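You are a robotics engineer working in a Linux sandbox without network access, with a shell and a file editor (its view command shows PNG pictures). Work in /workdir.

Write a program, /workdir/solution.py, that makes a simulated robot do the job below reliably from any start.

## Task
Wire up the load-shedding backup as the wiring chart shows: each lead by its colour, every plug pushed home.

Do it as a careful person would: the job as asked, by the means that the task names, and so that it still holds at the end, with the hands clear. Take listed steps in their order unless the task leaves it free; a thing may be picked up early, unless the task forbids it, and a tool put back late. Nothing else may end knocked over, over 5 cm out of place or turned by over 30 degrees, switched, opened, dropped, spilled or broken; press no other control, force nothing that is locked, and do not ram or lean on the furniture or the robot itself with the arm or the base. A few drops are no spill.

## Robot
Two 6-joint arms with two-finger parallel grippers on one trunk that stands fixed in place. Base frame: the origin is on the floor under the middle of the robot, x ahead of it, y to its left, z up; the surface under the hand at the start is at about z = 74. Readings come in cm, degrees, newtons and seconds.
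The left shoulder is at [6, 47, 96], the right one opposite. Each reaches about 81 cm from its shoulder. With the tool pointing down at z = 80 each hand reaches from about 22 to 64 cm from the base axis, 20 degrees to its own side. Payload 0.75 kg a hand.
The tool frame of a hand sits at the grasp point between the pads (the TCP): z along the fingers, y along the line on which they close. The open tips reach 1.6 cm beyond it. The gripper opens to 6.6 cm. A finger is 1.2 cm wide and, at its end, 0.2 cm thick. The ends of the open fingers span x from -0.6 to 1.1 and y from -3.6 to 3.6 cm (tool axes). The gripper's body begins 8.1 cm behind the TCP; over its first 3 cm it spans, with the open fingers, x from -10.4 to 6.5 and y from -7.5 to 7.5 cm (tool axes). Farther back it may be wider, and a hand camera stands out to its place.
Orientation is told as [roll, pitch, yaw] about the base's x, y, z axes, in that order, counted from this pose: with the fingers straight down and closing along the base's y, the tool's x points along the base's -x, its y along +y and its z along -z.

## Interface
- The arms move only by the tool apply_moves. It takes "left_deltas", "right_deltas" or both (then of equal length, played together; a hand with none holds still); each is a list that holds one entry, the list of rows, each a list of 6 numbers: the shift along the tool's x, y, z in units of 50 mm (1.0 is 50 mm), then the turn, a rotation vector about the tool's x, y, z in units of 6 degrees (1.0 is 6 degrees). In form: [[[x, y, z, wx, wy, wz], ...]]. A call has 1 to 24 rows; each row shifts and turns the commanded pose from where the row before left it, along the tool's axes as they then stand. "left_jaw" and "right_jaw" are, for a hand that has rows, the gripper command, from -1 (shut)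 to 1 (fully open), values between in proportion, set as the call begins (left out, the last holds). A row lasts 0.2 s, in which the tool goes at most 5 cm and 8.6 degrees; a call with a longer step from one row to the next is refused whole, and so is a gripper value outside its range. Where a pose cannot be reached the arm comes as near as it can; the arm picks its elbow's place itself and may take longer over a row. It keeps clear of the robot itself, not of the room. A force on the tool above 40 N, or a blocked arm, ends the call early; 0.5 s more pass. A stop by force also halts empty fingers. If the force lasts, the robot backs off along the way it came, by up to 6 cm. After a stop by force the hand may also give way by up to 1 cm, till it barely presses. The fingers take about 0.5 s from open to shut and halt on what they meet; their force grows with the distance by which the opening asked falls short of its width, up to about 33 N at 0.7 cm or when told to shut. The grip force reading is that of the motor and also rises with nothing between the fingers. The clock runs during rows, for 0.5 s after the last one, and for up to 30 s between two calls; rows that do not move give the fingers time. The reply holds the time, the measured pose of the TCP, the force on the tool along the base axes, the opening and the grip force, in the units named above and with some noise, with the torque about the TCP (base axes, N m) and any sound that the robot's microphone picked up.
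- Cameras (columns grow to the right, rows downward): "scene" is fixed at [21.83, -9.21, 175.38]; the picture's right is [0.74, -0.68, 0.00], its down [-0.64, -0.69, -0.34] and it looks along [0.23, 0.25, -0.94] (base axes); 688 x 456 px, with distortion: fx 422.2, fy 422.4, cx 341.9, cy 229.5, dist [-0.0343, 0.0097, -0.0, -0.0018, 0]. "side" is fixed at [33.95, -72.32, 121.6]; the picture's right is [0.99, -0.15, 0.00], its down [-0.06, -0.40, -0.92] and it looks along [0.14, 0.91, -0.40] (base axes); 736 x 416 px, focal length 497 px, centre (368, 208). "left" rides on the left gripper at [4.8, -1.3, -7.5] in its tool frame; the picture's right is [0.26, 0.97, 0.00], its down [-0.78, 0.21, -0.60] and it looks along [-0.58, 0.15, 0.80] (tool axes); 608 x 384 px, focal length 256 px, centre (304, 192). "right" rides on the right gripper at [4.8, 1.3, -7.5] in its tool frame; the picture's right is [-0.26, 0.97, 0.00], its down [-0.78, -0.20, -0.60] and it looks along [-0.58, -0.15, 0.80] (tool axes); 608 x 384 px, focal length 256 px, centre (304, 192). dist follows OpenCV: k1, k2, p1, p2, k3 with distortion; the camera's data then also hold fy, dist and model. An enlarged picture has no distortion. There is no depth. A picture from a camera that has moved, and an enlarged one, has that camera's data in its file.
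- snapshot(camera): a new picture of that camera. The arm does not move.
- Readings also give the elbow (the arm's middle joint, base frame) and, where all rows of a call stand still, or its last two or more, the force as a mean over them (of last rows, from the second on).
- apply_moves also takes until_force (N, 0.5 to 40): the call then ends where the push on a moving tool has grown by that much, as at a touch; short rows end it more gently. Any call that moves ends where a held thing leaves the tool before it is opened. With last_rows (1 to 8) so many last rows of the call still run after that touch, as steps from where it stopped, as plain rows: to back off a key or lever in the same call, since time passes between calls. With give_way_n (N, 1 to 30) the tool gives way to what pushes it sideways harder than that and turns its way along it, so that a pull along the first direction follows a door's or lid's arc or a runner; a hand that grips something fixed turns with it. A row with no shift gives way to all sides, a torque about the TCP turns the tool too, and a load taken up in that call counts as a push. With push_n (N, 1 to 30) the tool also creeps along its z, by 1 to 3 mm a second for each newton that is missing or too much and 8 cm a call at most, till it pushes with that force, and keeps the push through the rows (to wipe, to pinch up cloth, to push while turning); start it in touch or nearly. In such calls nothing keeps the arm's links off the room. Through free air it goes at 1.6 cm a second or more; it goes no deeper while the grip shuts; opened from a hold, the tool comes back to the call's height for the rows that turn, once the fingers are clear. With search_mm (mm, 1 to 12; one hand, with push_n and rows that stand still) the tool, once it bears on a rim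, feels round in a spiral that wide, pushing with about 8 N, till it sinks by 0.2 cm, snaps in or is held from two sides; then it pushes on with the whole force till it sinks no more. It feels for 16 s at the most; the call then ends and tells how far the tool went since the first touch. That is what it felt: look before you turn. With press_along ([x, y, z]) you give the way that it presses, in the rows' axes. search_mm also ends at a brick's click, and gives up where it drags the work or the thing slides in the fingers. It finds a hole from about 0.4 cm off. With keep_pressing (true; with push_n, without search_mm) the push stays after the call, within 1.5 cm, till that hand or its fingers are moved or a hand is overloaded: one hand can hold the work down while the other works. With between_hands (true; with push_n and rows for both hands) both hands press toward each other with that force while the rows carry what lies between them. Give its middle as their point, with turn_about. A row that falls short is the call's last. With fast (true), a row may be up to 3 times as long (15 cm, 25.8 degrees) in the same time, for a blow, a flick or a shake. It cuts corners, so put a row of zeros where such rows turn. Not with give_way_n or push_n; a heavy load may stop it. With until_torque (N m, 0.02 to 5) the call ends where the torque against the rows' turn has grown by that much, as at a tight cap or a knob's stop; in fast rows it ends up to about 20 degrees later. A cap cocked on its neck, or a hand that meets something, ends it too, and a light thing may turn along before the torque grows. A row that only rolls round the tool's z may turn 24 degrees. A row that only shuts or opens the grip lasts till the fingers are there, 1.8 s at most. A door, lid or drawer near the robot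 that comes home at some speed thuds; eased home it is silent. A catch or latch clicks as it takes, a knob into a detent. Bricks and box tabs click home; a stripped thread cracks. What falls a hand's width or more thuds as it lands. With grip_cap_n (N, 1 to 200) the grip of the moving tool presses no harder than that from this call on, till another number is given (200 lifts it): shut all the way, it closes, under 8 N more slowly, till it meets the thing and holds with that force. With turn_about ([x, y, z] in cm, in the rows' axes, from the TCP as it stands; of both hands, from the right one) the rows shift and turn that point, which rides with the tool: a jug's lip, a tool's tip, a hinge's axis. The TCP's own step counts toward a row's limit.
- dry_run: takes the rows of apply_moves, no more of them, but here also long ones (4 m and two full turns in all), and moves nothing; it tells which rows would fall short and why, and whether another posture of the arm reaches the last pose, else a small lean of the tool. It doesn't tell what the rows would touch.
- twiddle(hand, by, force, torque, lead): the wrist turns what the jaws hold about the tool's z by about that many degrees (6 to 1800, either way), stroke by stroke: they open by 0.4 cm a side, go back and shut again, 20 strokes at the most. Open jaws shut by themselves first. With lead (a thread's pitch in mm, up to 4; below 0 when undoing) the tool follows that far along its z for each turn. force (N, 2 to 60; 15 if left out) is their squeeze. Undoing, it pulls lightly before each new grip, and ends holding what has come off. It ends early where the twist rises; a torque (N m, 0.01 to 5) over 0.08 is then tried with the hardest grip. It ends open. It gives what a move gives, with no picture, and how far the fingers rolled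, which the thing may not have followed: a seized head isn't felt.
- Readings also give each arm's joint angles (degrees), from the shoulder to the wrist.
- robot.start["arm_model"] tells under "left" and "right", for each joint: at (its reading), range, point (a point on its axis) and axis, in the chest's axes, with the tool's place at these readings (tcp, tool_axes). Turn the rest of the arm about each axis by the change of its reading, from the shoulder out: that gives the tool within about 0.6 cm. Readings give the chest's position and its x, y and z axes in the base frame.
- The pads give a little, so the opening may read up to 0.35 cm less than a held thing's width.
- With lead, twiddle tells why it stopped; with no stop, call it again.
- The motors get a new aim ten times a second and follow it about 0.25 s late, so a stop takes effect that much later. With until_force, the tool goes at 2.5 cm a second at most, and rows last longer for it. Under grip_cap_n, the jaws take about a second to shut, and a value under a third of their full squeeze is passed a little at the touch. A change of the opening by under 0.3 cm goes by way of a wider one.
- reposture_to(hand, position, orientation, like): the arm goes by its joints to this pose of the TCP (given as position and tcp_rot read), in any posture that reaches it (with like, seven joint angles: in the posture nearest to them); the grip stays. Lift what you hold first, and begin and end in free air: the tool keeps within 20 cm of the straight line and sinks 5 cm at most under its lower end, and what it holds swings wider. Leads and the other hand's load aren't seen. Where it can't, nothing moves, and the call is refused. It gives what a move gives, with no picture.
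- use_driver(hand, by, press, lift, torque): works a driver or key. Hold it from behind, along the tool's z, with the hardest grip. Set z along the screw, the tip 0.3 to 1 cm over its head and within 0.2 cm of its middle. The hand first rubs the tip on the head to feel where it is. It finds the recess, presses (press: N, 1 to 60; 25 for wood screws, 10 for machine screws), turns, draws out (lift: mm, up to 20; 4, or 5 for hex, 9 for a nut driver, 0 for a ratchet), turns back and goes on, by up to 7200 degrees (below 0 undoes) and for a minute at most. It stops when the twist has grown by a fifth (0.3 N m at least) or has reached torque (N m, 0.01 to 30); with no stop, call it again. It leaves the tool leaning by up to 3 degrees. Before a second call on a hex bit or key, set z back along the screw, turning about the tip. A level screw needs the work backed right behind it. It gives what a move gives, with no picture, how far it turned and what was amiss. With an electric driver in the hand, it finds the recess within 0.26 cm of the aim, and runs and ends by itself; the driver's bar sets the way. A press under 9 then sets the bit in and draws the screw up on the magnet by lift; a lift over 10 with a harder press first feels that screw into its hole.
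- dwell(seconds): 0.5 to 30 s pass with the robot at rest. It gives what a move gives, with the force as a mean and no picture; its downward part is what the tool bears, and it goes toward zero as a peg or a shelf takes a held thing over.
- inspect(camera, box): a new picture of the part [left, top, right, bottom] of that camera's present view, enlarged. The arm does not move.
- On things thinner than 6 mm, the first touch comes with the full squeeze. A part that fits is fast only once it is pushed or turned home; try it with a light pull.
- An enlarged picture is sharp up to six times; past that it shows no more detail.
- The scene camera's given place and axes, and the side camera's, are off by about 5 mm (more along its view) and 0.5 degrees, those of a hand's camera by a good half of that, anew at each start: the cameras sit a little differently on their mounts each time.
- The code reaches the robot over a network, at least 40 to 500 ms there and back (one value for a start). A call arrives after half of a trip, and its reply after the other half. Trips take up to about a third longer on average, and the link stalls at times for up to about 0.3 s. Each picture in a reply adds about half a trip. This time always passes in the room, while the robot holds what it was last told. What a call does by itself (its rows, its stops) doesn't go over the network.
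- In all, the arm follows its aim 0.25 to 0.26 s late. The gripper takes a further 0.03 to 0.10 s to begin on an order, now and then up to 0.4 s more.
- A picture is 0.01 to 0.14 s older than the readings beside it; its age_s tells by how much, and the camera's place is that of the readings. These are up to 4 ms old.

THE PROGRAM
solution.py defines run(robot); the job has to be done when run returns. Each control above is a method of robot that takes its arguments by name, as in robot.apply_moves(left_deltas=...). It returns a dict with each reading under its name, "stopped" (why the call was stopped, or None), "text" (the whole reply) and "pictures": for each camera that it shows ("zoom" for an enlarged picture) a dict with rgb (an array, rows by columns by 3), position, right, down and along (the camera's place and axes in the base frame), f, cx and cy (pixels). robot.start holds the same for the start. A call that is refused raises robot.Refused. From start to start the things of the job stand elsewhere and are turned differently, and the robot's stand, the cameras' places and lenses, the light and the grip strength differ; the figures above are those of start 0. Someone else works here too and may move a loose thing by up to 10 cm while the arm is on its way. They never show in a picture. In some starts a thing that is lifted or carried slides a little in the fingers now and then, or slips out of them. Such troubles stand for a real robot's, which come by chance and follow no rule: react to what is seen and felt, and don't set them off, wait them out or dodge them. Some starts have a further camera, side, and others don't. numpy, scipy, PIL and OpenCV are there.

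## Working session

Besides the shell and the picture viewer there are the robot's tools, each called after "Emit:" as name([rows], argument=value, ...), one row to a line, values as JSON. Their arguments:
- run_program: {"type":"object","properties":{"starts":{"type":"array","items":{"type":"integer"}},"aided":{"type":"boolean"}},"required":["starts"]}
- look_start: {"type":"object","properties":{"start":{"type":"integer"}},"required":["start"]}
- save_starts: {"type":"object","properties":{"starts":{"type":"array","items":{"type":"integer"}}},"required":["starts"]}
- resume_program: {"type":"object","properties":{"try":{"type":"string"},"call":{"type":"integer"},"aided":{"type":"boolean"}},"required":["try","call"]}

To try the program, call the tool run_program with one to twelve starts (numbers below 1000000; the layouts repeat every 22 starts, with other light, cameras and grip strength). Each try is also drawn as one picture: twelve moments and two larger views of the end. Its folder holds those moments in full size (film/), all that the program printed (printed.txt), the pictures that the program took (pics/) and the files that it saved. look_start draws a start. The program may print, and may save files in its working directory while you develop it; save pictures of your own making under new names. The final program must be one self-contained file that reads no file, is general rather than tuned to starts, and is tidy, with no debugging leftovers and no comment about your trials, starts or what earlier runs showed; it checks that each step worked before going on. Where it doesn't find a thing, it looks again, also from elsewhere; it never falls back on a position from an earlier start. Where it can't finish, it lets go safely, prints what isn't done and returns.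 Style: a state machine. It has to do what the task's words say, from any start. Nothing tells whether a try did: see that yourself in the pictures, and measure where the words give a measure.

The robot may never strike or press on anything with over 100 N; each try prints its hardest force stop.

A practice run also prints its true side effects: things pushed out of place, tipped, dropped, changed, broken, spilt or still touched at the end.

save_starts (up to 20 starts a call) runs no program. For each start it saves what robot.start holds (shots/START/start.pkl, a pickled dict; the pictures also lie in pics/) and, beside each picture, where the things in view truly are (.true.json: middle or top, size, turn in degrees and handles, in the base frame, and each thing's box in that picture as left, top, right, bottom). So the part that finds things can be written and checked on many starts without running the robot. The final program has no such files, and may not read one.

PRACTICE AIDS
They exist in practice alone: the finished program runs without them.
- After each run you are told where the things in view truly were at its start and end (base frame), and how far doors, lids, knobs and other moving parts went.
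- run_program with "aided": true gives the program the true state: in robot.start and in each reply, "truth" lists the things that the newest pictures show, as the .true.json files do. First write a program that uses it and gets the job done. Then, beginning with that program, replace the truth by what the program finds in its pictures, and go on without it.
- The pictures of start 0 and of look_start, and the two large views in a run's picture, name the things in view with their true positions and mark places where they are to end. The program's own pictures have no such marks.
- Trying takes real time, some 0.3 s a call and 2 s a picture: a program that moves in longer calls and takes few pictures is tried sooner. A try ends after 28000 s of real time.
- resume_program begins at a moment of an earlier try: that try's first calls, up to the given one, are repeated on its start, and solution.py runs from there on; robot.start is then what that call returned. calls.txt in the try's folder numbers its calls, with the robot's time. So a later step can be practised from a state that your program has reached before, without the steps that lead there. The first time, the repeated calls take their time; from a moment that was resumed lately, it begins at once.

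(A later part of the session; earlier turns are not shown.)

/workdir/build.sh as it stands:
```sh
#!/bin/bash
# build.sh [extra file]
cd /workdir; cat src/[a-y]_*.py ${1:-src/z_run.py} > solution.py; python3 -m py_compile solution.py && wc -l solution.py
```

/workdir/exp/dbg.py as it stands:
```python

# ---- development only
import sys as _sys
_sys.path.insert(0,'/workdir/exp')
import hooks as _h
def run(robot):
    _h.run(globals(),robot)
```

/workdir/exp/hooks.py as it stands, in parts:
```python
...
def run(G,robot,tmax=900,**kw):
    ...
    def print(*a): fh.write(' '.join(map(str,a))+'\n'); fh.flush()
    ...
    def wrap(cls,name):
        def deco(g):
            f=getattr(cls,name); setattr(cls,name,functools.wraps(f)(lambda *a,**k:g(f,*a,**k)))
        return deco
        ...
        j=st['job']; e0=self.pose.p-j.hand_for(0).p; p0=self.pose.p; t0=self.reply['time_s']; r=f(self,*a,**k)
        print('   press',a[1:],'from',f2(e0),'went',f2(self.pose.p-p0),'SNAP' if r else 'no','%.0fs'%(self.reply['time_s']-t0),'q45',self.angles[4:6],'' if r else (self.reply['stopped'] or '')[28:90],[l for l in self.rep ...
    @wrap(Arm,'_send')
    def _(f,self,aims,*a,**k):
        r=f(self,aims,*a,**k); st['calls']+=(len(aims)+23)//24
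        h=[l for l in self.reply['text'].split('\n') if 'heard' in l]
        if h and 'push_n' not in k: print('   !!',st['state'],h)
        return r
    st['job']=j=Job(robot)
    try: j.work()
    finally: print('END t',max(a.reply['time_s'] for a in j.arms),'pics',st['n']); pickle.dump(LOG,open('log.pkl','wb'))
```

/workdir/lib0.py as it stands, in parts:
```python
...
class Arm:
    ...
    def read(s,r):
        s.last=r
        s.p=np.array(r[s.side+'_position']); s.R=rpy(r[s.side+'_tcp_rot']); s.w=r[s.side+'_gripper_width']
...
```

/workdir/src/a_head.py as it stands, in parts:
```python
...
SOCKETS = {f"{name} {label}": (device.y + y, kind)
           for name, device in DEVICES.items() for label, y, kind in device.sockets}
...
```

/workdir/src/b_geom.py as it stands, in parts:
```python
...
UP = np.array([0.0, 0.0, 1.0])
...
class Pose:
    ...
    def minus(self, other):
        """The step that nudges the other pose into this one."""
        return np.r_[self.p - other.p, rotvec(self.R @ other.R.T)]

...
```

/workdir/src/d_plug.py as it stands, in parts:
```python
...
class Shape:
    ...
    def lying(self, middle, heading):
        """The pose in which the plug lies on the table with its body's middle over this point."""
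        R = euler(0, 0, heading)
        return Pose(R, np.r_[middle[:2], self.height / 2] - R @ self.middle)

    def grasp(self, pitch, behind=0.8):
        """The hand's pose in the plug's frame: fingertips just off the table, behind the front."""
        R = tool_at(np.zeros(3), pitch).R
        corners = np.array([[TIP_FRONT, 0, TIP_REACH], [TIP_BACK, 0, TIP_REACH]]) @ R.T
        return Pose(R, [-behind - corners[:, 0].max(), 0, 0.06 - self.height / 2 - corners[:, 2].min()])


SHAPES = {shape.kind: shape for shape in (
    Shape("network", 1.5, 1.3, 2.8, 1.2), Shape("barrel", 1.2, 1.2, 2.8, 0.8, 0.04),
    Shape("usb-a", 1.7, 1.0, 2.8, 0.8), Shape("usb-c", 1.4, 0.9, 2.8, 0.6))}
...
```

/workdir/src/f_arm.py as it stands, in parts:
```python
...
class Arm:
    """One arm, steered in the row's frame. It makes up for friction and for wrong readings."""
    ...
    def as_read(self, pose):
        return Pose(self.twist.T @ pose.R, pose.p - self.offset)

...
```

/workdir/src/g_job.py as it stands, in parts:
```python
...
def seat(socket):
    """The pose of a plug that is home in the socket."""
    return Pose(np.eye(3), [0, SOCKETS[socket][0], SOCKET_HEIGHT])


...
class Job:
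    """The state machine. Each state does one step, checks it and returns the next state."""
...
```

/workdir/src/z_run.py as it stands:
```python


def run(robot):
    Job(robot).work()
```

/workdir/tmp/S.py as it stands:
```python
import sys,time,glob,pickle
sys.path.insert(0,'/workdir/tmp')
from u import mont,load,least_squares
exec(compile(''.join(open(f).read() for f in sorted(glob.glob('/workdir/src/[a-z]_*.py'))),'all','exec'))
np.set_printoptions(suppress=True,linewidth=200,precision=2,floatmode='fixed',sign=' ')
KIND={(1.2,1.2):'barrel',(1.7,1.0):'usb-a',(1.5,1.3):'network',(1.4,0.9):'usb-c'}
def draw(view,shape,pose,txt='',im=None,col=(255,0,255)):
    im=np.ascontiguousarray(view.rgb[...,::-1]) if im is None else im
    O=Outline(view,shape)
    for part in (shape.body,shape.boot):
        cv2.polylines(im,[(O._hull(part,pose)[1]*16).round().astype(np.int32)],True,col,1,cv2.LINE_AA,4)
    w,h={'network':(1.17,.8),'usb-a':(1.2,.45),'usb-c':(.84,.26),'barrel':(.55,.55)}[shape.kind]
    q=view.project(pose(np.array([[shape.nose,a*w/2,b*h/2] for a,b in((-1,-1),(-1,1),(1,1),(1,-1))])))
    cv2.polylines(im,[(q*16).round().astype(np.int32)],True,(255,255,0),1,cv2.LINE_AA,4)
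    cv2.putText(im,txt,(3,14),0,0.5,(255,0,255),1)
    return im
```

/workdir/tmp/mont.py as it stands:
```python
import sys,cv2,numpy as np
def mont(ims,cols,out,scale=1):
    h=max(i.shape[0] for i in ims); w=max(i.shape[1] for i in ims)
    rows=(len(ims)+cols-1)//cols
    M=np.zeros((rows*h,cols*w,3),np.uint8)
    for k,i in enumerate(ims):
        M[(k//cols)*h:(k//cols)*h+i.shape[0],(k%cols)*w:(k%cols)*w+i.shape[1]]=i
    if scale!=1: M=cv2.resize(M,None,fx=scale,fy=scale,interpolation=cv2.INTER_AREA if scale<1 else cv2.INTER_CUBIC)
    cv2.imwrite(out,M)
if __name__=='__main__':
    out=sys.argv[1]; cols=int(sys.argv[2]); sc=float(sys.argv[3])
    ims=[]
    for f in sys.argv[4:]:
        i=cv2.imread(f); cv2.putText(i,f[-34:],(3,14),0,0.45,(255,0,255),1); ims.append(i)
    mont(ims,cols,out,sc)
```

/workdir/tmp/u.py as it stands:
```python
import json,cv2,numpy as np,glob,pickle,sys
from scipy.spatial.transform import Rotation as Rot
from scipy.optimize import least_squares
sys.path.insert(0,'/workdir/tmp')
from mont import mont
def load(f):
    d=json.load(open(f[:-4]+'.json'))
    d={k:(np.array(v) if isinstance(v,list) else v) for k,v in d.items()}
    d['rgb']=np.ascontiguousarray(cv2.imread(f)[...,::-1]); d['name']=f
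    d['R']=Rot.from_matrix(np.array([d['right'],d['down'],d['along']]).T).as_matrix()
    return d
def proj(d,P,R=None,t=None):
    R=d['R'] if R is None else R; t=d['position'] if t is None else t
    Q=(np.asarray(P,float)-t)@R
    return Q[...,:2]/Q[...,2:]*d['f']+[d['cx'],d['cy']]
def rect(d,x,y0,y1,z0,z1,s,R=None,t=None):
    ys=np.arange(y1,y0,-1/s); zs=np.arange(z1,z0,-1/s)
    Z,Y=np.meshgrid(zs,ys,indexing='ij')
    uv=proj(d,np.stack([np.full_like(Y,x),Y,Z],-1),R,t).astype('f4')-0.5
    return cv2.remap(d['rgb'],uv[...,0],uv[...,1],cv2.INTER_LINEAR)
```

```bash
cd /workdir && cat runs/017_start2/trace.txt
```

```text
-- find_row t 0.0 pic 0
-- survey t 18.0 pic 6
== blue -> FIBRE 9 V at [-13.3 24.7] h -32 t 34.0 call 27
 pick left -33 at [-13.8 23.2] h -34 sc 0.96 FIBRE 9 V  pic 10
Setback: the left arm fell short of its goal.
-- recover t 51.1 pic 11
-- put_down t 52.2 pic 11
== blue -> FIBRE 9 V at [-15.6 24.0] h 0 t 64.8 call 42
 pick left -33 at [-15.4 24.1] h -8 sc 0.96 FIBRE 9 V  pic 12
Setback: the left arm fell short of its goal.
-- recover t 82.4 pic 13
-- survey t 85.9 pic 13
== white -> LAMP USB at [-7.4 33.7] h 23 t 94.1 call 60
 pick left -28 at [-9.6 31.4] h 24 sc 1.00 LAMP USB  pic 17
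   hold n22 s0.88 [0.01 -0.00 -0.06] pitch 1 nose [-3.99 -0.72 1.40] [-2.7 -1.3 0.3] pic 20
   hold n12 s0.83 [-0.00 0.00 -0.07] pitch 2 nose [-1.78 -0.08 0.04] [0.5 0.3 1.3] pic 22
   press (20, 6) from [-0.25 0.01 0.06] went [0.75 -0.02 0.05] SNAP 6s q45 [-33.1  14.5]  
   gap LAMP USB None n17 s0.52 pic 24
== white -> BATTERY USB at [-6.4 23.8] h 19 t 140.1 call 89
 pick left -28 at [-5.8 21.8] h -16 sc 0.99 BATTERY USB  pic 26
   hold n18 s1.00 [0.07 0.01 -0.07] pitch 0 nose [-4.58 0.20 0.17] [0.1 -0.5 0.5] pic 29
   hold n25 s1.00 [0.06 0.01 -0.06] pitch 0 nose [-1.59 -0.22 -0.10] [-0.5 0.5 -0.6] pic 31
   press (20, 6) from [-0.25 -0.09 0.05] went [1.23 0.24 0.05] SNAP 6s q45 [-29.5  30.3]  
   gap BATTERY USB 0.06 n23 s0.90 pic 33
== red -> ROUTER 12 V at [-6.5 5.1] h 34 t 183.6 call 118
 pick right -28 at [-7.6 0.8] h 37 sc 0.98 ROUTER 12 V  pic 35
   hold n28 s1.00 [0.11 -0.05 -0.00] pitch -2 nose [-4.89 -0.08 -0.31] [0.4 -1.4 0.0] pic 38
   hold n29 s0.97 [0.07 -0.04 0.01] pitch -2 nose [-1.59 0.18 0.05] [0.0 0.0 0.1] pic 40
   press (20, 6) from [-0.31 -0.13 -0.08] went [1.39 0.08 0.02] SNAP 4s q45 [-26.8  42.7]  
   gap ROUTER 12 V -0.00 n37 s1.00 pic 42
== red -> BATTERY 12 V at [-13.1 10.1] h 38 t 231.8 call 149
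 pick left -28 at [-13.3 10.2] h 47 sc 0.96 BATTERY 12 V  pic 43
   hold n10 s0.94 [0.07 0.01 -0.04] pitch -2 nose [-3.98 0.64 -0.02] [-0.4 -2.8 0.4] pic 46
   hold n16 s0.85 [0.04 0.00 -0.04] pitch -1 nose [-1.79 -0.26 0.01] [-0.1 1.1 0.5] pic 48
   press (20, 6) from [-0.25 -0.11 0.01] went [1.19 0.14 -0.18] SNAP 4s q45 [-28.5  42.3]  
   gap BATTERY 12 V -0.02 n24 s1.00 pic 50
== green -> PHONE LAN at [-9.6 -17.1] h 4 t 274.0 call 177
 pick right -28 at [-11.6 -19.4] h 3 sc 1.00 PHONE LAN  pic 52
   hold n19 s0.98 [0.08 -0.08 -0.09] pitch -1 nose [-4.55 0.03 -0.31] [1.1 -1.2 -0.1] pic 55
   hold n20 s0.93 [0.05 -0.09 -0.08] pitch -0 nose [-1.67 0.23 -0.07] [0.4 0.1 -0.3] pic 57
   press (20, 6) from [-0.16 -0.02 0.10] went [1.63 -0.08 -0.22] SNAP 4s q45 [-23.4  17.7]  
   gap PHONE LAN -0.02 n19 s0.98 pic 59
== green -> ROUTER LAN at [-11.9 -10.2] h 2 t 320.5 call 208
 pick right -28 at [-11.5 -11.2] h 56 sc 1.00 ROUTER LAN  pic 61
   hold n15 s0.98 [-0.00 -0.06 -0.03] pitch 1 nose [-4.87 -0.38 -0.22] [-1.0 0.2 0.1] pic 64
   hold n21 s0.98 [-0.04 -0.05 -0.02] pitch 1 nose [-1.53 0.10 0.10] [0.4 -0.1 -0.1] pic 66
   press (20, 6) from [-0.14 -0.03 0.07] went [1.55 -0.04 -0.13] SNAP 4s q45 [-33.6  26.8]  
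   gap ROUTER LAN -0.07 n25 s1.00 pic 68
== yellow -> FIBRE LAN at [-10.6 -25.5] h 0 t 365.6 call 237
 pick right -28 at [-11.1 -23.6] h 2 sc 0.98 FIBRE LAN  pic 69
   !! carry ['heard: pop, pop']
   hold n23 s0.73 [0.07 -0.07 -0.10] pitch -3 nose [-4.39 0.00 -0.03] [0.2 -1.9 1.2] pic 72
   hold n21 s0.73 [0.04 -0.06 -0.05] pitch -3 nose [-1.52 0.08 0.01] [0.1 -0.2 0.2] pic 74
   press (20, 6) from [-0.16 -0.05 0.02] went [1.51 -0.02 -0.10] SNAP 6s q45 [-21.8  61.8]  
   gap FIBRE LAN -0.04 n32 s0.88 pic 76
== yellow -> ROUTER WAN at [-10.6 -32.7] h -0 t 405.6 call 263
 pick right -28 at [-10.2 -31.0] h -63 sc 0.96 ROUTER WAN  pic 78
Setback: the front of ROUTER WAN is not seen.
-- recover t 431.7 pic 80
-- put_down t 433.3 pic 80
== yellow -> ROUTER WAN at [-11.0 -18.3] h 0 t 440.2 call 283
 pick right -28 at [-10.0 -19.6] h -38 sc 0.98 ROUTER WAN  pic 82
   hold n12 s1.00 [-0.12 -0.05 -0.00] pitch 1 nose [-4.44 -0.19 -0.08] [0.1 -0.4 0.4] pic 85
   hold n22 s1.00 [-0.13 -0.04 0.01] pitch 0 nose [-1.39 0.08 -0.08] [0.2 0.5 0.0] pic 87
   press (20, 6) from [-0.16 0.14 0.05] went [1.53 -0.11 -0.04] SNAP 6s q45 [-34.1  32.6]  
   gap ROUTER WAN -0.00 n29 s0.96 pic 89
== blue -> BATTERY 9 V at [-11.7 36.5] h 59 t 483.8 call 312
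 pick left -28 at [-9.9 34.5] h 44 sc 0.98 BATTERY 9 V  pic 91
Setback: the front of BATTERY 9 V is not seen.
-- recover t 512.4 pic 93
-- put_down t 514.2 pic 93
== blue -> FIBRE 9 V at [-8.9 9.1] h -21 t 520.7 call 334
 pick left -28 at [-3.7 8.6] h -19 sc 0.93 FIBRE 9 V  pic 95
Setback: the front of FIBRE 9 V is not seen.
-- recover t 542.4 pic 97
-- put_down t 544.2 pic 97
== blue -> FIBRE 9 V at [-11.0 2.9] h 0 t 550.1 call 354
 pick left -28 at [-10.9 2.7] h -26 sc 0.96 FIBRE 9 V  pic 99
Setback: the front of FIBRE 9 V is not seen.
-- recover t 572.1 pic 101
-- put_down t 573.9 pic 101
== blue -> FIBRE 9 V at [-11.0 3.0] h 0 t 580.0 call 374
 pick left -28 at [-10.9 3.1] h -27 sc 0.95 FIBRE 9 V  pic 103
Setback: the front of FIBRE 9 V is not seen.
-- recover t 602.0 pic 105
-- put_down t 603.8 pic 105
== blue -> FIBRE 9 V at [-11.0 3.0] h 0 t 609.7 call 394
 pick left -28 at [-10.9 3.1] h -27 sc 0.97 FIBRE 9 V  pic 107
Setback: the front of FIBRE 9 V is not seen.
-- recover t 631.4 pic 109
-- put_down t 633.3 pic 109
== blue -> FIBRE 9 V at [-11.0 2.8] h 0 t 639.2 call 414
 pick left -28 at [-10.8 2.8] h -27 sc 0.96 FIBRE 9 V  pic 111
Setback: the front of FIBRE 9 V is not seen.
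-- recover t 660.6 pic 113
-- put_down t 662.5 pic 113
-- check t 668.4 pic 113
-- finish t 668.4 pic 113
Not done: the blue lead is not plugged into BATTERY 9 V.
Not done: the blue lead is not plugged into FIBRE 9 V.
END t 672.7 pics 113
```

View /workdir/runs/017_start2/film.png

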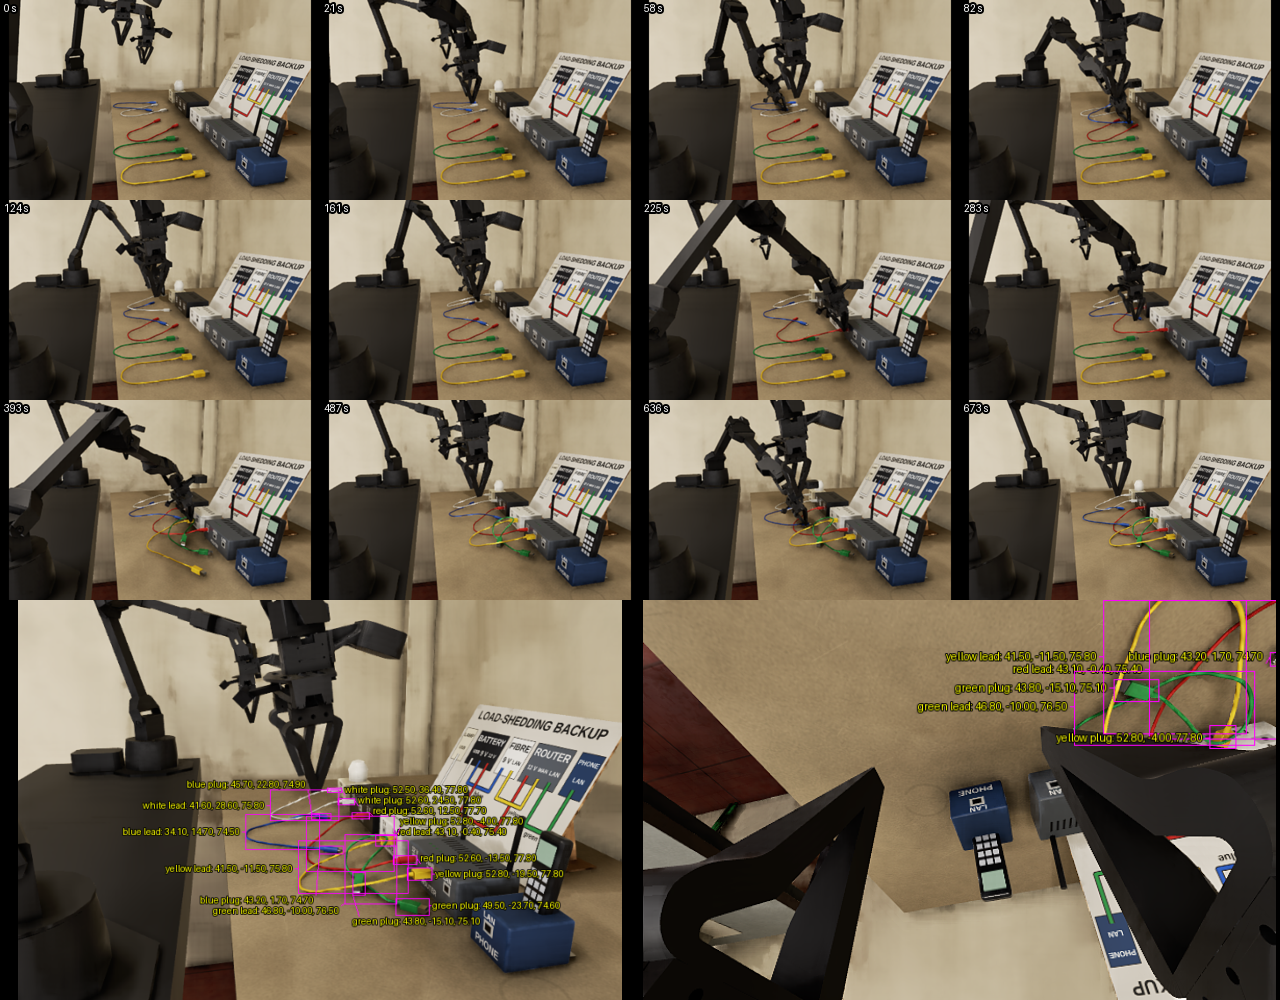

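```bash
cd /workdir && ls -l --time-style=full-iso runs/017_start2/ runs/017_start2/dbg/{001,050,113}.jpg solution.py; ls runs/017_start2/pics | wc -l; sed -n '30,40p' runs/017_start2/calls.txt | cut -c1-250; python3 tmp/mont.py tmp/m.png 3 0.8 runs/017_start2/dbg/{061,068,069,071,072,076,078,080,082}.jpg; python3 tmp/mont.py tmp/m2.png 3 0.8 runs/017_start2/dbg/{007,008,009,010,011,091,093,095,097}.jpg
```

```text
-rw-r--r-- 1 agent agent 66806 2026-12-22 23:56:04.457832592 +0000 runs/017_start2/dbg/001.jpg
-rw-r--r-- 1 agent agent 70133 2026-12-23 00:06:46.753045717 +0000 runs/017_start2/dbg/050.jpg
-rw-r--r-- 1 agent agent 72264 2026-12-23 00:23:15.891578963 +0000 runs/017_start2/dbg/113.jpg
-rw-r--r-- 1 agent agent 55704 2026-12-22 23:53:55.798583207 +0000 solution.py

runs/017_start2/:
total 40092
-rw-r--r-- 1 agent agent     9924 1970-01-01 00:00:00.000000000 +0000 calls.txt
drwxr-xr-x 2 agent agent     4096 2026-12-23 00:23:15.888804047 +0000 dbg
drwxr-xr-x 2 agent agent     4096 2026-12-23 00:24:27.284807058 +0000 film
-rw-r--r-- 1 agent agent  1608564 1970-01-01 00:00:00.000000000 +0000 film.png
-rw-r--r-- 1 agent agent 39343372 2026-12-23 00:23:44.044805235 +0000 log.pkl
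drwxr-xr-x 2 agent agent    12288 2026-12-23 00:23:15.880339535 +0000 pics
-rw-r--r-- 1 agent agent        0 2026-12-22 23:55:56.462328233 +0000 printed.txt
-rw-r--r-- 1 agent agent    55704 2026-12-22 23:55:55.749010513 +0000 solution.py
-rw-r--r-- 1 agent agent     5756 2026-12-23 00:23:44.029816679 +0000 trace.txt
234
30 40.1 s apply_moves
31 41.8 s apply_moves
32 44.1 s apply_moves
33 44.2 s inspect
34 46.6 s apply_moves
35 48.2 s apply_moves
36 49.8 s apply_moves
37 51.1 s apply_moves
38 52.2 s apply_moves
39 54.2 s apply_moves
40 56.6 s apply_moves
```

View /workdir/tmp/m.png

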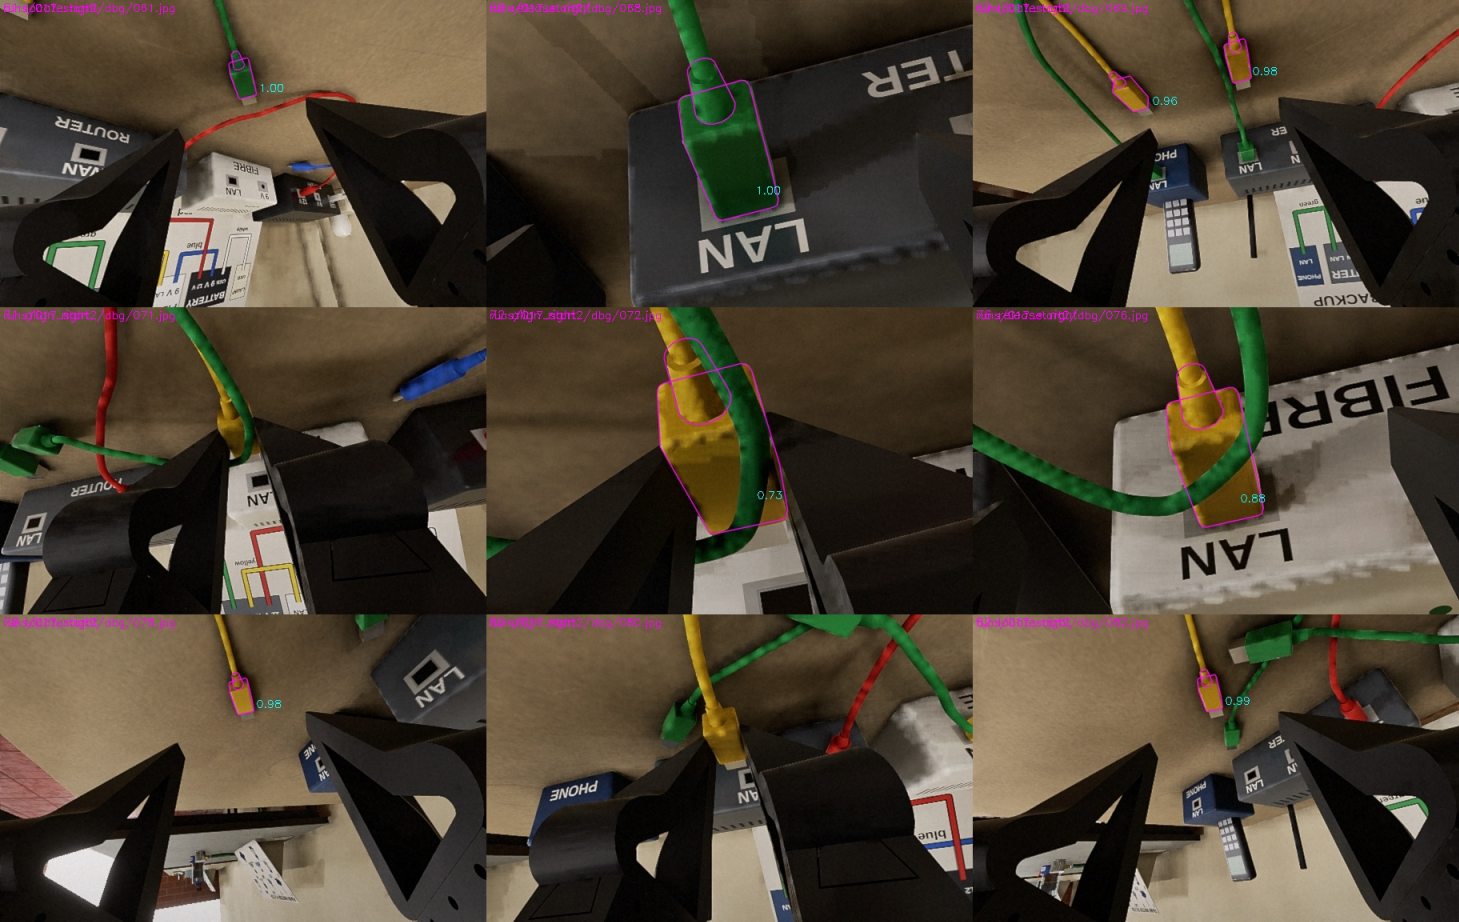

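View /workdir/tmp/m2.png

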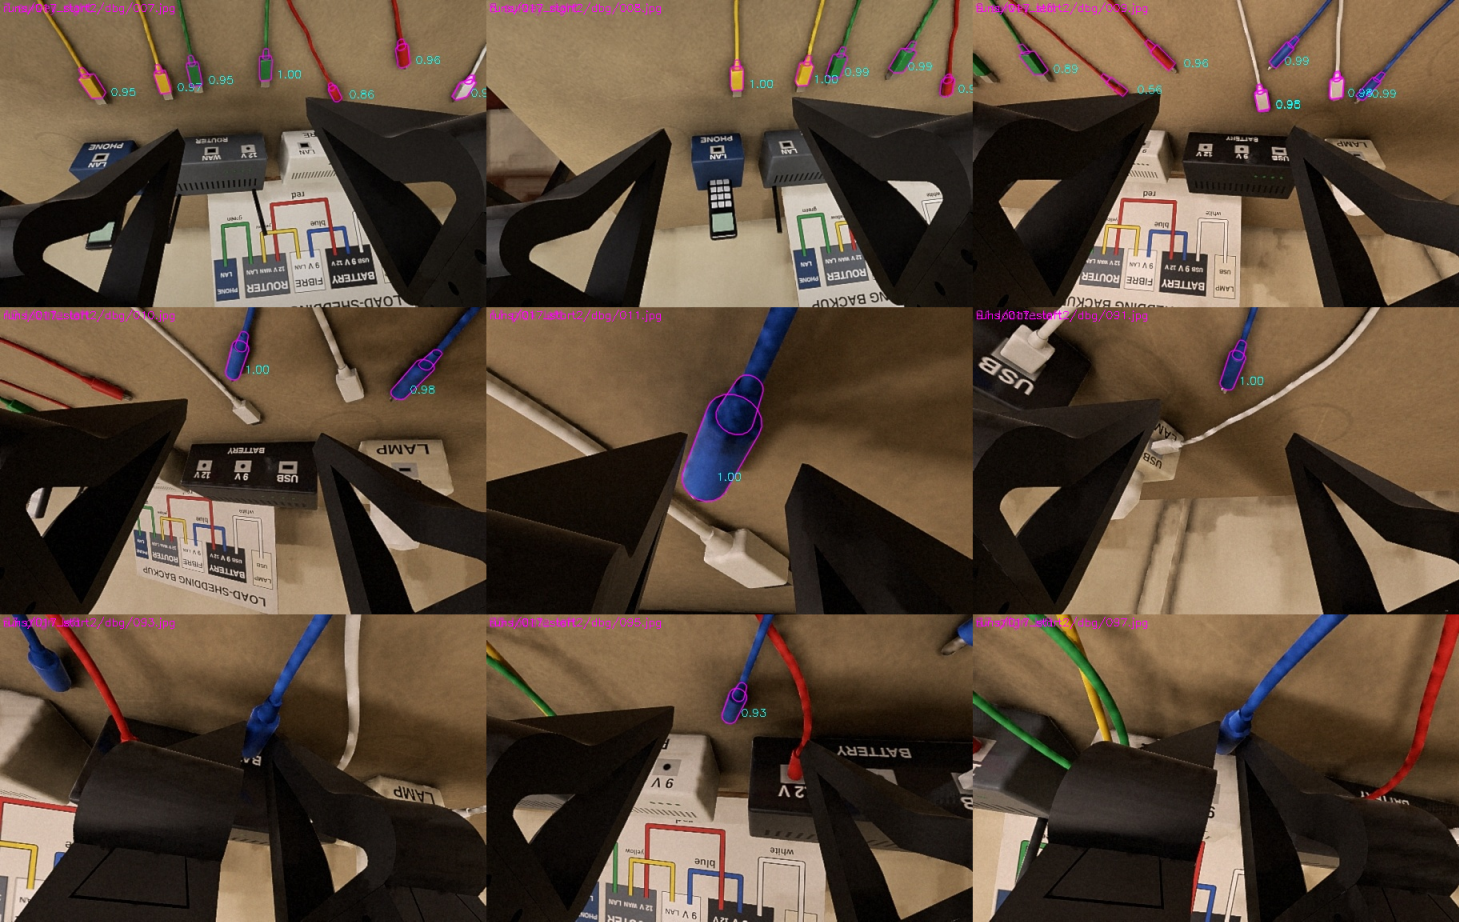

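```bash
cd /workdir && for d in runs/010_start* runs/015_start*; do echo $d $(stat -c %y $d/solution.py | cut -c12-19) $(stat -c %y $d/log.pkl 2>/dev/null| cut -c12-19) $(tail -1 $d/calls.txt); done; python3 - <<'E'
import os,glob
fs=sorted(glob.glob('/workdir/runs/017_start2/dbg/*.jpg')); t=[os.path.getmtime(f) for f in fs]
calls=[l.split() for l in open('/workdir/runs/017_start2/calls.txt') if l[0].isdigit()]
pc=[(int(c[0]),float(c[1])) for c in calls if c[3] in('snapshot','inspect')]
for k in range(1,60): print(k+1,'real %.0f'%(t[k]-t[k-1]),'sim %.1f'%(pc[k][1]-pc[k-1][1]),'calls',pc[k][0]-pc[k-1][0],end=' | ')
E
nproc; uptime; ls runs/017_start2/pics | head
```

```text
runs/010_start0 21:52:52 21:54:13 40 53.1 s apply_moves
runs/010_start1 21:53:45 21:54:46 40 39.9 s apply_moves
runs/010_start11 21:53:53 21:54:52 40 40.3 s apply_moves
runs/010_start14 21:52:51 21:54:04 40 43.9 s apply_moves
runs/010_start17 21:53:51 21:54:54 40 41.2 s apply_moves
runs/010_start18 21:52:52 21:54:04 40 40.8 s apply_moves
runs/010_start2 21:52:52 21:54:04 40 40.5 s apply_moves
runs/010_start4 21:53:48 21:54:55 40 47.0 s apply_moves
runs/015_start2 23:06:23 23:07:13 26 28.9 s inspect
runs/015_start3 23:06:23 23:07:12 26 28.6 s inspect
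2 real 3 sim 1.2 calls 2 | 3 real 3 sim 0.9 calls 2 | 4 real 3 sim 1.2 calls 2 | 5 real 6 sim 2.3 calls 2 | 6 real 15 sim 7.5 calls 4 | 7 real 10 sim 4.5 calls 3 | 8 real 7 sim 5.0 calls 3 | 9 real 11 sim 6.5 calls 5 | 10 real 6 sim 4.0 calls 2 | 11 real 9 sim 6.1 calls 4 | 12 real 52 sim 22.8 calls 12 | 13 real 8 sim 4.7 calls 4 | 14 real 46 sim 17.5 calls 9 | 15 real 8 sim 5.0 calls 3 | 16 real 7 sim 4.0 calls 2 | 17 real 9 sim 4.8 calls 3 | 18 real 9 sim 5.7 calls 4 | 19 real 40 sim 10.4 calls 6 | 20 real 2 sim 0.2 calls 1 | 21 real 15 sim 4.4 calls 3 | 22 real 1 sim 0.2 calls 1 | 23 real 37 sim 14.2 calls 7 | 24 real 1 sim 0.2 calls 1 | 25 real 7 sim 4.2 calls 3 | 26 real 7 sim 4.4 calls 3 | 27 real 7 sim 5.4 calls 4 | 28 real 22 sim 10.0 calls 6 | 29 real 2 sim 0.3 calls 1 | 30 real 12 sim 4.3 calls 3 | 31 real 1 sim 0.3 calls 1 | 32 real 35 sim 14.6 calls 7 | 33 real 1 sim 0.3 calls 1 | 34 real 13 sim 8.9 calls 5 | 35 real 9 sim 5.4 calls 3 | 36 real 9 sim 5.1 calls 4 | 37 real 32 sim 10.9 calls 6 | 38 real 2 sim 0.3 calls 1 | 39 real 18 sim 4.5 calls 3 | 40 real 1 sim 0.3 calls 1 | 41 real 33 sim 12.4 calls 7 | 42 real 1 sim 0.3 calls 1 | 43 real 15 sim 9.0 calls 5 | 44 real 8 sim 4.9 calls 4 | 45 real 39 sim 10.9 calls 6 | 46 real 2 sim 0.3 calls 1 | 47 real 17 sim 4.1 calls 3 | 48 real 1 sim 0.3 calls 1 | 49 real 37 sim 12.4 calls 7 | 50 real 1 sim 0.3 calls 1 | 51 real 14 sim 8.3 calls 5 | 52 real 7 sim 3.8 calls 3 | 53 real 8 sim 5.2 calls 4 | 54 real 33 sim 11.4 calls 6 | 55 real 2 sim 0.3 calls 1 | 56 real 16 sim 4.4 calls 3 | 57 real 1 sim 0.2 calls 1 | 58 real 34 sim 12.6 calls 7 | 59 real 1 sim 0.2 calls 1 | 60 real 8 sim 5.0 calls 3 | 2
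 00:25:23 up  4:23,  0 users,  load average: 0.00, 0.00, 0.00
000_left.json
000_left.png
000_right.json
000_right.png
000_scene.json
000_scene.png
000_side.json
000_side.png
004_zoom.json
004_zoom.png
```

```bash
cd /workdir
python3 - <<'E'
p='exp/hooks.py'; s=open(p).read()
s=s.replace("    st['job']=j=Job(robot)","""    @wrap(Arm,'_follow')
    def _(f,self,aims,*a,**k):
        try: return f(self,aims,*a,**k)
        except G['Setback']:
            print('   miss',f2(aims[-1].minus(self.read)),'rows',len(aims),'q',self.angles,'|',' '.join(l for l in self.reply['text'].split('\\n') if not l.startswith(('left_','right_','chest','time_s')))[:400]); raise
    st['job']=j=Job(robot)""")
open(p,'w').write(s)
E
sed 's/_h.run(globals(),robot)/_h.run(globals(),robot,tmax=50)/' exp/dbg.py > exp/short.py; ./build.sh exp/short.py; python3 - <<'E'
import pickle,json,glob,numpy as np
rows=pickle.load(open('/workdir/tmp/rows.pkl','rb'))
for s in range(22):
    t=json.load(open(f'/workdir/shots/{s}/pics/000_scene.true.json')) if glob.glob(f'/workdir/shots/{s}/pics/000_scene.true.json') else None
    if s==0: print(type(rows),rows[0], str(t)[:600])
E
```

```text
1177 solution.py
<class 'dict'> (np.float64(59.5), np.float64(9.0)) {'time_s': 0.0, 'things': [{'name': 'blue lead', 'centre': [36.6, 37.5, 74.2], 'corners': [[29.8, 39.8, 74.2], [30.2, 33.9, 74.2], [46.6, 34.0, 74.6], [45.5, 43.2, 74.6]], 'top_z': 74.6, 'box': [237, 162, 301, 224]}, {'name': 'blue plug', 'centre': [47.6, 43.4, 74.6], 'size': [1.2, 1.2, 4.6], 'yaw': -83.0, 'tilt': 90, 'foot_top_z': [74.0, 75.2], 'box': [276, 151, 288, 164]}, {'name': 'blue plug', 'centre': [48.7, 34.3, 74.6], 'size': [1.2, 1.2, 4.6], 'yaw': -83.0, 'tilt': 90, 'foot_top_z': [74.0, 75.2], 'box': [300, 171, 314, 184]}, {'name': 'white lead', 'centre':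 [35.6, 20.7, 74.2], 'corners
```

Emit:
run_program(starts=[2])

```text
start 2: the program crashed; ended at 58 s after 42 calls; force stops 0; side effects: bk blue lead b is still touched; picture: runs/018_start2/film.png
truly, at the start (base frame, cm): blue lead middle [31.6, 32.7, 74.4]; blue plug middle [44.4, 34.4, 74.6], turned -106.0 degrees; blue plug middle [40.2, 22.2, 74.6], turned -124.0 degrees; white lead middle [34.7, 21.9, 74.2]; white plug middle [44.3, 30.4, 74.4], turned -70.0 degrees; white plug middle [46.7, 20.9, 74.5], turned -72.0 degrees; red lead middle [34.6, -3.5, 74.2]; red plug middle [41.0, 7.3, 74.6], turned -52.0 degrees; red plug middle [46.6, 0.0, 74.6], turned -52.0 degrees; green lead middle [30.6, -16.3, 74.3]; green plug middle [42.2, -11.2, 74.6], turned -87.0 degrees; green plug middle [42.6, -20.4, 74.6], turned -87.0 degrees; yellow lead middle [31.8, -29.6, 74.3]; yellow plug middle [43.5, -24.6, 74.6], turned -88.0 degrees; yellow plug middle [43.7, -33.8, 74.6], turned -88.0 degrees
truly, at the end (base frame, cm): blue lead middle [31.7, 32.7, 74.3]; blue plug middle [44.4, 34.4, 74.6], turned -106.0 degrees; blue plug middle [40.2, 22.2, 74.6], turned -124.0 degrees; white lead middle [34.7, 21.9, 74.2]; white plug middle [44.4, 30.4, 74.4], turned -70.0 degrees; white plug middle [46.7, 20.9, 74.5], turned -72.0 degrees; red lead middle [34.6, -3.5, 74.2]; red plug middle [41.0, 7.3, 74.6], turned -52.0 degrees; red plug middle [46.6, 0.0, 74.6], turned -52.0 degrees; green lead middle [30.6, -16.3, 74.3]; green plug middle [42.2, -11.2, 74.6], turned -87.0 degrees; green plug middle [42.6, -20.4, 74.6], turned -87.0 degrees; yellow lead middle [31.8, -29.6, 74.3]; yellow plug middle [43.5, -24.6, 74.6], turned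 -88.0 degrees; yellow plug middle [43.7, -33.8, 74.6], turned -88.0 degrees; wiring chart middle [77.6, -1.0, 87.3], turned -87.0 degrees
tmax
```

```bash
cd /workdir && cat runs/018_start2/trace.txt; python3 -c "
import pickle
s=pickle.load(open('shots/0/start.pkl','rb')); print(s['arm_model']['left'])"
```

```text
-- find_row t 0.0 pic 0
-- survey t 19.4 pic 7
== blue -> FIBRE 9 V at [-13.1 24.8] h -32 t 35.6 call 29
 pick left -33 at [-13.8 23.2] h -34 sc 0.95 FIBRE 9 V  pic 11
   miss [-0.02 -1.59 -2.66 0.01 -0.01 -0.02] rows 2 q [ 36.    9.6   0.  136.5 -18.8   0.7  17. ] | left hand out of reach, approached as far as the arm can: row 1 (row 1: the arm can't take that pose from this posture; short by 0.8 cm and 0.0 degrees) left joints allow a turn about the tool's z of: [340.0, -190.0]
Setback: the left arm fell short of its goal.
-- recover t 41.6 pic 11
== blue -> FIBRE 9 V at [-13.8 23.2] h -34 t 43.8 call 33
 pick left -28 at [-13.7 23.1] h -34 sc 0.97 FIBRE 9 V  pic 12
END t 57.5 pics 13
{'at': [18.19, 5.45, 0.0, 80.56, 0.06, 94.72, 18.07], 'range': [[-175.0, 175.0], [-104.0, 70.0], [0.0, 0.0], [2.0, 178.0], [-175.0, 175.0], [-105.0, 126.0], [-175.0, 175.0]], 'point': [[6.0, 47.0, -4.8], [6.0, 47.0, 0.0], [6.0, 47.0, 0.0], [14.34, 44.26, 29.3], [33.29, 38.03, 30.69], [42.77, 34.92, 31.39], [42.64, 34.95, 20.92]], 'axis': [[0.0, 0.0, -1.0], [0.3122, 0.95, 0.0], [0.0, 0.0, 0.0], [0.3122, 0.95, 0.0], [-0.9477, 0.3114, -0.0697], [0.3123, 0.95, -0.0011], [0.0123, -0.0029, 0.9999]], 'slides': [False, False, False, False, False, False, False], 'tcp': [42.53, 34.97, 11.42], 'tool_axes': [[-0.9999, 0.0015, 0.0115], [0.0015, 1.0, 0.0029], [-0.0115, 0.0029, -0.9999]]}
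```

```bash
cd /workdir
cat > tmp/t_reach.py <<'E'
import sys; sys.path.insert(0,'/workdir/tmp')
from S import *
import json
rows=pickle.load(open('/workdir/tmp/rows.pkl','rb'))
class R: pass
def joints(arm,pose):
    pose=arm.as_read(pose); wrist=pose([0,0,-arm.hand]); span=wrist-arm.shoulder; L=np.linalg.norm(span)
    c=(arm.upper_arm**2+L**2-arm.forearm**2)/(2*arm.upper_arm*L)
    if c>1: return 99,0,0
    lean=np.arccos(span[2]/L)-np.arccos(c); out=np.r_[span[:2],0]/np.linalg.norm(span[:2])
    fore=(span-arm.upper_arm*(np.sin(lean)*out+np.cos(lean)*UP))/arm.forearm
    side=np.cross(UP,out); below=np.cross(side,fore); z=pose.R[:,2]
    return np.degrees(lean)-arm.most_lean,np.degrees(np.arccos(z@fore)),np.degrees(np.arctan2(z@side,z@below))
def ok(arm,pose):
    l,b,r=joints(arm,pose); return l<-6 and b>12 and abs(r)<100
if __name__=='__main__':
  PS=(0,-7,-14,-21,-28,-35,-42)
  for s in range(22):
    r=R(); r.start=pickle.load(open(f'/workdir/shots/{s}/start.pkl','rb'))
    arms=[Arm(r,side) for side in('left','right')]
    for a in arms: a.offset=np.array([-rows[s][0],-rows[s][1],-74.])
    if s==0: print(joints(arms[0],arms[0].pose),arms[0].angles)
    f=lambda P,sh:'|'.join(''.join(str(k) if ok(a,P@sh.grasp(p)) else '' for k,p in enumerate(PS)) for a in arms)
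    print(s,'x%.0f y%.0f'%rows[s],' '.join(f(seat(k),SHAPES[SOCKETS[k][1]]) for k in SOCKETS))
    th=[t for t in json.load(open(f'/workdir/shots/{s}/pics/000_scene.true.json'))['things'] if 'plug' in t['name']]
    sh=SHAPES['barrel']
    print('     ',' '.join('%s(%.0f,%.0f,%.0f)%s'%(t['name'][0],t['centre'][0]-rows[s][0],t['centre'][1]-rows[s][1],t['yaw']+90,f(sh.lying(np.array(t['centre'])+arms[0].offset,t['yaw']+90),sh)) for t in th))
E
python3 tmp/t_reach.py
```

```text
(np.float64(-64.613611383555), np.float64(94.68464275250761), np.float64(-0.02768268343342189)) [ 18.20   5.40   0.00  80.60   0.10  94.70  18.10]
0 x60 y9 01234| 012345| 0123456| 0123456| 23456| 56| | |3456 |123456 |0123456
      b(-12,34,7)0123| b(-11,25,7)01234| w(-15,19,9)012345| w(-11,10,15)0123456| r(-19,15,5)0123456| r(-18,8,13)0123456| g(-10,-10,8)|3456 g(-9,-19,8)|0123456 y(-11,-16,6)|123456 y(-10,-25,6)|0123456
1 x54 y-10 0123456| 0123456| 123456| 3456| |123456 |0123456 |0123456 |012345 |01234 |0123
      b(-14,28,-10)012345| b(-15,19,-11)0123456| w(-6,23,-16)0123456| w(-9,14,-14)0123456| r(-10,8,-18)3456|0123456 r(-12,-1,-18)|0123456 g(-9,-8,-20)|0123456 g(-12,-17,-20)|0123456 y(-8,-25,0)|0123 y(-8,-34,0)|012
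2 x54 y0 01234| 0123456| 0123456| 0123456| 456| |456 |0123456 |0123456 |0123456 |01234
      b(-10,34,-16)012| b(-14,22,-34)012| w(-10,30,20)0123456| w(-8,21,18)0123456| r(-14,7,38)0123456|3456 r(-8,-0,38)|2345 g(-12,-11,3)|0123456 g(-12,-21,3)|012345 y(-11,-25,2)|012345 y(-11,-34,2)|0123
3 x55 y10 0123| 01234| 012345| 0123456| 0123456| 23456| |456 |23456 |0123456 |0123456
      b(-10,25,-3)012| b(-9,16,-2)012345| w(-8,20,-14)0123| w(-12,11,-11)012345| r(-12,4,-24)012345| r(-15,-5,-24)0123456| g(-6,-14,7)|23456 g(-5,-23,7)|0123456 y(-13,-29,-21)|0123456 y(-16,-37,-21)|0123456
4 x54 y-2 01234| 0123456| 0123456| 0123456| 456| |23456 |0123456 |0123456 |0123456 |01234
      b(-5,28,-7)012345| b(-7,19,-13)012345| w(-5,23,-11)012345| w(-7,14,-8)0123456| r(-17,20,15)0123456| r(-14,9,14)0123456|456 g(-15,-7,-30)3456|0123456 g(-20,-15,-30)|0123456 y(-7,-24,-29)|0123456 y(-12,-32,-29)|0123456
5 x54 y-10 0123456| 0123456| 123456| 456| |23456 |0123456 |0123456 |012345 |01234 |0123
      b(-6,41,8)012345| b(-4,32,8)0123456| w(-8,20,-6)0123456| w(-8,11,-6)23456|456 r(-9,2,2)|0123456 r(-9,-7,2)|0123456 g(-16,-7,19)|01234 g(-13,-16,19)|012 y(-12,-28,-24)|012345 y(-16,-37,-24)|012
6 x54 y3 0123| 012345| 0123456| 0123456| 23456| 56|6 |123456 |0123456 |0123456 |012345
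      b(-4,44,-22)01234| b(-8,36,-22)012| w(-9,23,-12)0123| w(-10,14,-12)012345| r(-7,9,-8)0123456| r(-8,-0,-8)123456| g(-18,1,17)0123456|123456 g(-16,-8,17)|0123456 y(-19,-25,32)|012 y(-14,-33,32)|012
7 x53 y4 0123| 012345| 0123456| 0123456| 123456| 456|6 |123456 |0123456 |0123456 |012345
      b(-10,27,-25)012| b(-14,19,-25)012| w(-5,23,-11)0123| w(-6,14,-11)012345| r(-11,6,13)0123456| r(-9,-3,13)23456|23456 g(-12,-9,-12)456|0123456 g(-14,-18,-12)|0123456 y(-6,-27,21)|0123 y(-3,-36,21)|0123
8 x54 y-11 0123456| 0123456| 123456| 456| |123456 |0123456 |0123456 |012345 |01234 |0123
      b(-12,34,13)0123456| b(-10,25,13)0123456| w(-6,19,17)0123456| w(-3,10,17)|3456 r(-13,8,-2)3456|0123456 r(-13,-2,-2)|0123456 g(-9,-10,2)|012345 g(-9,-20,2)|01234 y(-8,-24,12)|012 y(-6,-33,12)|012
9 x54 y-2 01234| 0123456| 0123456| 0123456| 56| |3456 |0123456 |0123456 |0123456 |01234
      b(-11,37,-14)012| b(-14,27,-18)0123| w(-9,31,0)01234| w(-8,22,7)0123456| r(-11,4,-13)123456| r(-13,-5,-13)56|0123456 g(-10,-10,-18)|0123456 g(-12,-19,-18)|0123456 y(-6,-19,5)|012345 y(-5,-28,5)|0123
10 x54 y-7 012345| 0123456| 0123456| 23456| |3456 |123456 |0123456 |0123456 |012345 |0123
      b(-6,37,-4)01234| b(-6,28,-4)012345| w(-10,21,-8)0123456| w(-11,12,-7)0123456| r(-5,16,-20)0123456| r(-8,7,-17)23456| g(-7,-7,-10)|0123456 g(-8,-16,-10)|0123456 y(-9,-24,19)|012 y(-6,-32,19)|0123
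11 x54 y4 0123| 012345| 0123456| 0123456| 23456| 56|6 |123456 |0123456 |0123456 |012345
      b(-6,34,7)01234| b(-5,25,7)012345| w(-11,21,14)0123456| w(-8,12,14)0123456| r(-8,5,15)0123456| r(-6,-4,15)|3456 g(-14,-1,26)0123456|123456 g(-10,-9,26)|0123456 y(-9,-27,-20)|0123456 y(-12,-35,-20)|0123456
12 x55 y0 01234| 0123456| 0123456| 0123456| 456| |456 |123456 |0123456 |0123456 |01234
      b(-13,31,-31)012| b(-18,23,-31)012| w(-11,20,11)0123456| w(-9,11,11)0123456| r(-6,4,1)23456| r(-6,-5,1)|23456 g(-15,-2,31)|0123456 g(-10,-11,29)|01234 y(-8,-27,-24)|0123456 y(-12,-35,-24)|0123456
13 x54 y-5 012345| 0123456| 0123456| 123456| |456 |23456 |0123456 |0123456 |012345 |0123
      b(-8,34,-22)0123| b(-12,26,-22)0123| w(-13,32,-2)01234| w(-11,21,-3)0123456| r(-7,11,-17)123456| r(-9,2,-17)3456|123456 g(-14,-12,-3)|0123456 g(-14,-21,-3)|012345 y(-5,-29,-20)|0123456 y(-8,-38,-20)|01234
14 x48 y0 0123| 012345| 0123456| 0123456| 123456|56 56|123456 |0123456 |0123456 |0123456 |0123
      b(-6,37,-21)012| b(-10,28,-21)012| w(-9,21,-13)01234| w(-10,13,-14)012345| r(-4,4,-36)012345| r(-9,-3,-36)123456|0123456 g(-8,-8,11)|0123456 g(-6,-17,10)|012345 y(-8,-26,-20)|0123456 y(-11,-34,-20)|012345
15 x54 y-6 012345| 0123456| 0123456| 23456| |456 |123456 |0123456 |0123456 |012345 |0123
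      b(-13,38,29)0123456| b(-8,30,29)0123456| w(-8,19,-3)0123456| w(-9,10,-3)123456| r(-12,15,5)0123456| r(-11,6,3)123456|123456 g(-7,-8,10)|0123456 g(-6,-17,10)|012345 y(-7,-29,-28)|0123456 y(-12,-37,-28)|01234
16 x54 y-1 01234| 0123456| 0123456| 0123456| 456| |3456 |0123456 |0123456 |0123456 |01234
      b(-13,25,4)012345| b(-12,15,7)0123456| w(-11,20,23)0123456| w(-8,11,15)0123456| r(-7,2,-15)23456| r(-10,-7,-17)6|0123456 g(-8,-14,-35)|0123456 g(-13,-21,-35)|0123456 y(-7,-30,5)|0123 y(-6,-39,5)|0123
17 x54 y-11 0123456| 0123456| 123456| 456| |123456 |0123456 |0123456 |012345 |01234 |0123
      b(-5,44,2)01234| b(-4,35,2)0123456| w(-12,22,15)0123456| w(-11,14,16)0123456|23456 r(-12,7,-13)3456|0123456 r(-11,-1,-11)|0123456 g(-16,-6,13)|012345 g(-14,-15,13)|0123 y(-16,-29,32)|012 y(-11,-37,32)|01234
18 x49 y9 0123| 01234| 012345| 0123456| 0123456| 0123456| |123456 |0123456 |0123456 |012345
      b(-8,41,-13)012| b(-10,32,-13)01| w(-9,23,-27)012| w(-14,15,-27)012| r(-13,8,26)0123456| r(-9,0,26)0123456|456 g(-11,-9,35)0123|0123456 g(-6,-17,35)|01234 y(-11,-30,38)|012 y(-5,-37,38)|0123
19 x54 y-1 01234| 0123456| 0123456| 0123456| 456| |3456 |0123456 |0123456 |0123456 |01234
      b(-8,38,14)01234| b(-5,30,14)0123456| w(-13,19,19)0123456| w(-10,10,19)0123456| r(-13,5,14)0123456|23456 r(-11,-4,14)|0123456 g(-12,-9,12)|0123456 g(-10,-18,12)|012345 y(-7,-24,-5)|0123456 y(-8,-33,-5)|01234
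20 x54 y9 0123| 01234| 012345| 0123456| 0123456| 23456| |3456 |123456 |0123456 |0123456
      b(-11,33,35)0123456| b(-6,25,31)0123456| w(-8,17,-9)0123| w(-8,9,-3)0123456| r(-5,5,-9)0123456| r(-6,-4,-9)123456| g(-16,-10,26)012345|0123456 g(-12,-18,26)|012345 y(-16,-25,10)|012345 y(-14,-34,10)|01234
21 x48 y9 0123| 01234| 012345| 0123456| 0123456| 0123456| 56|123456 |0123456 |0123456 |012345
      b(-9,37,-3)01| b(-9,27,-5)012| w(-7,32,-20)012| w(-13,24,-26)01| r(-5,13,-30)0123| r(-10,5,-30)0123| g(-11,-9,12)0123456|0123456 g(-9,-18,12)|0123456 y(-8,-28,-12)|0123456 y(-10,-37,-12)|0123456
```

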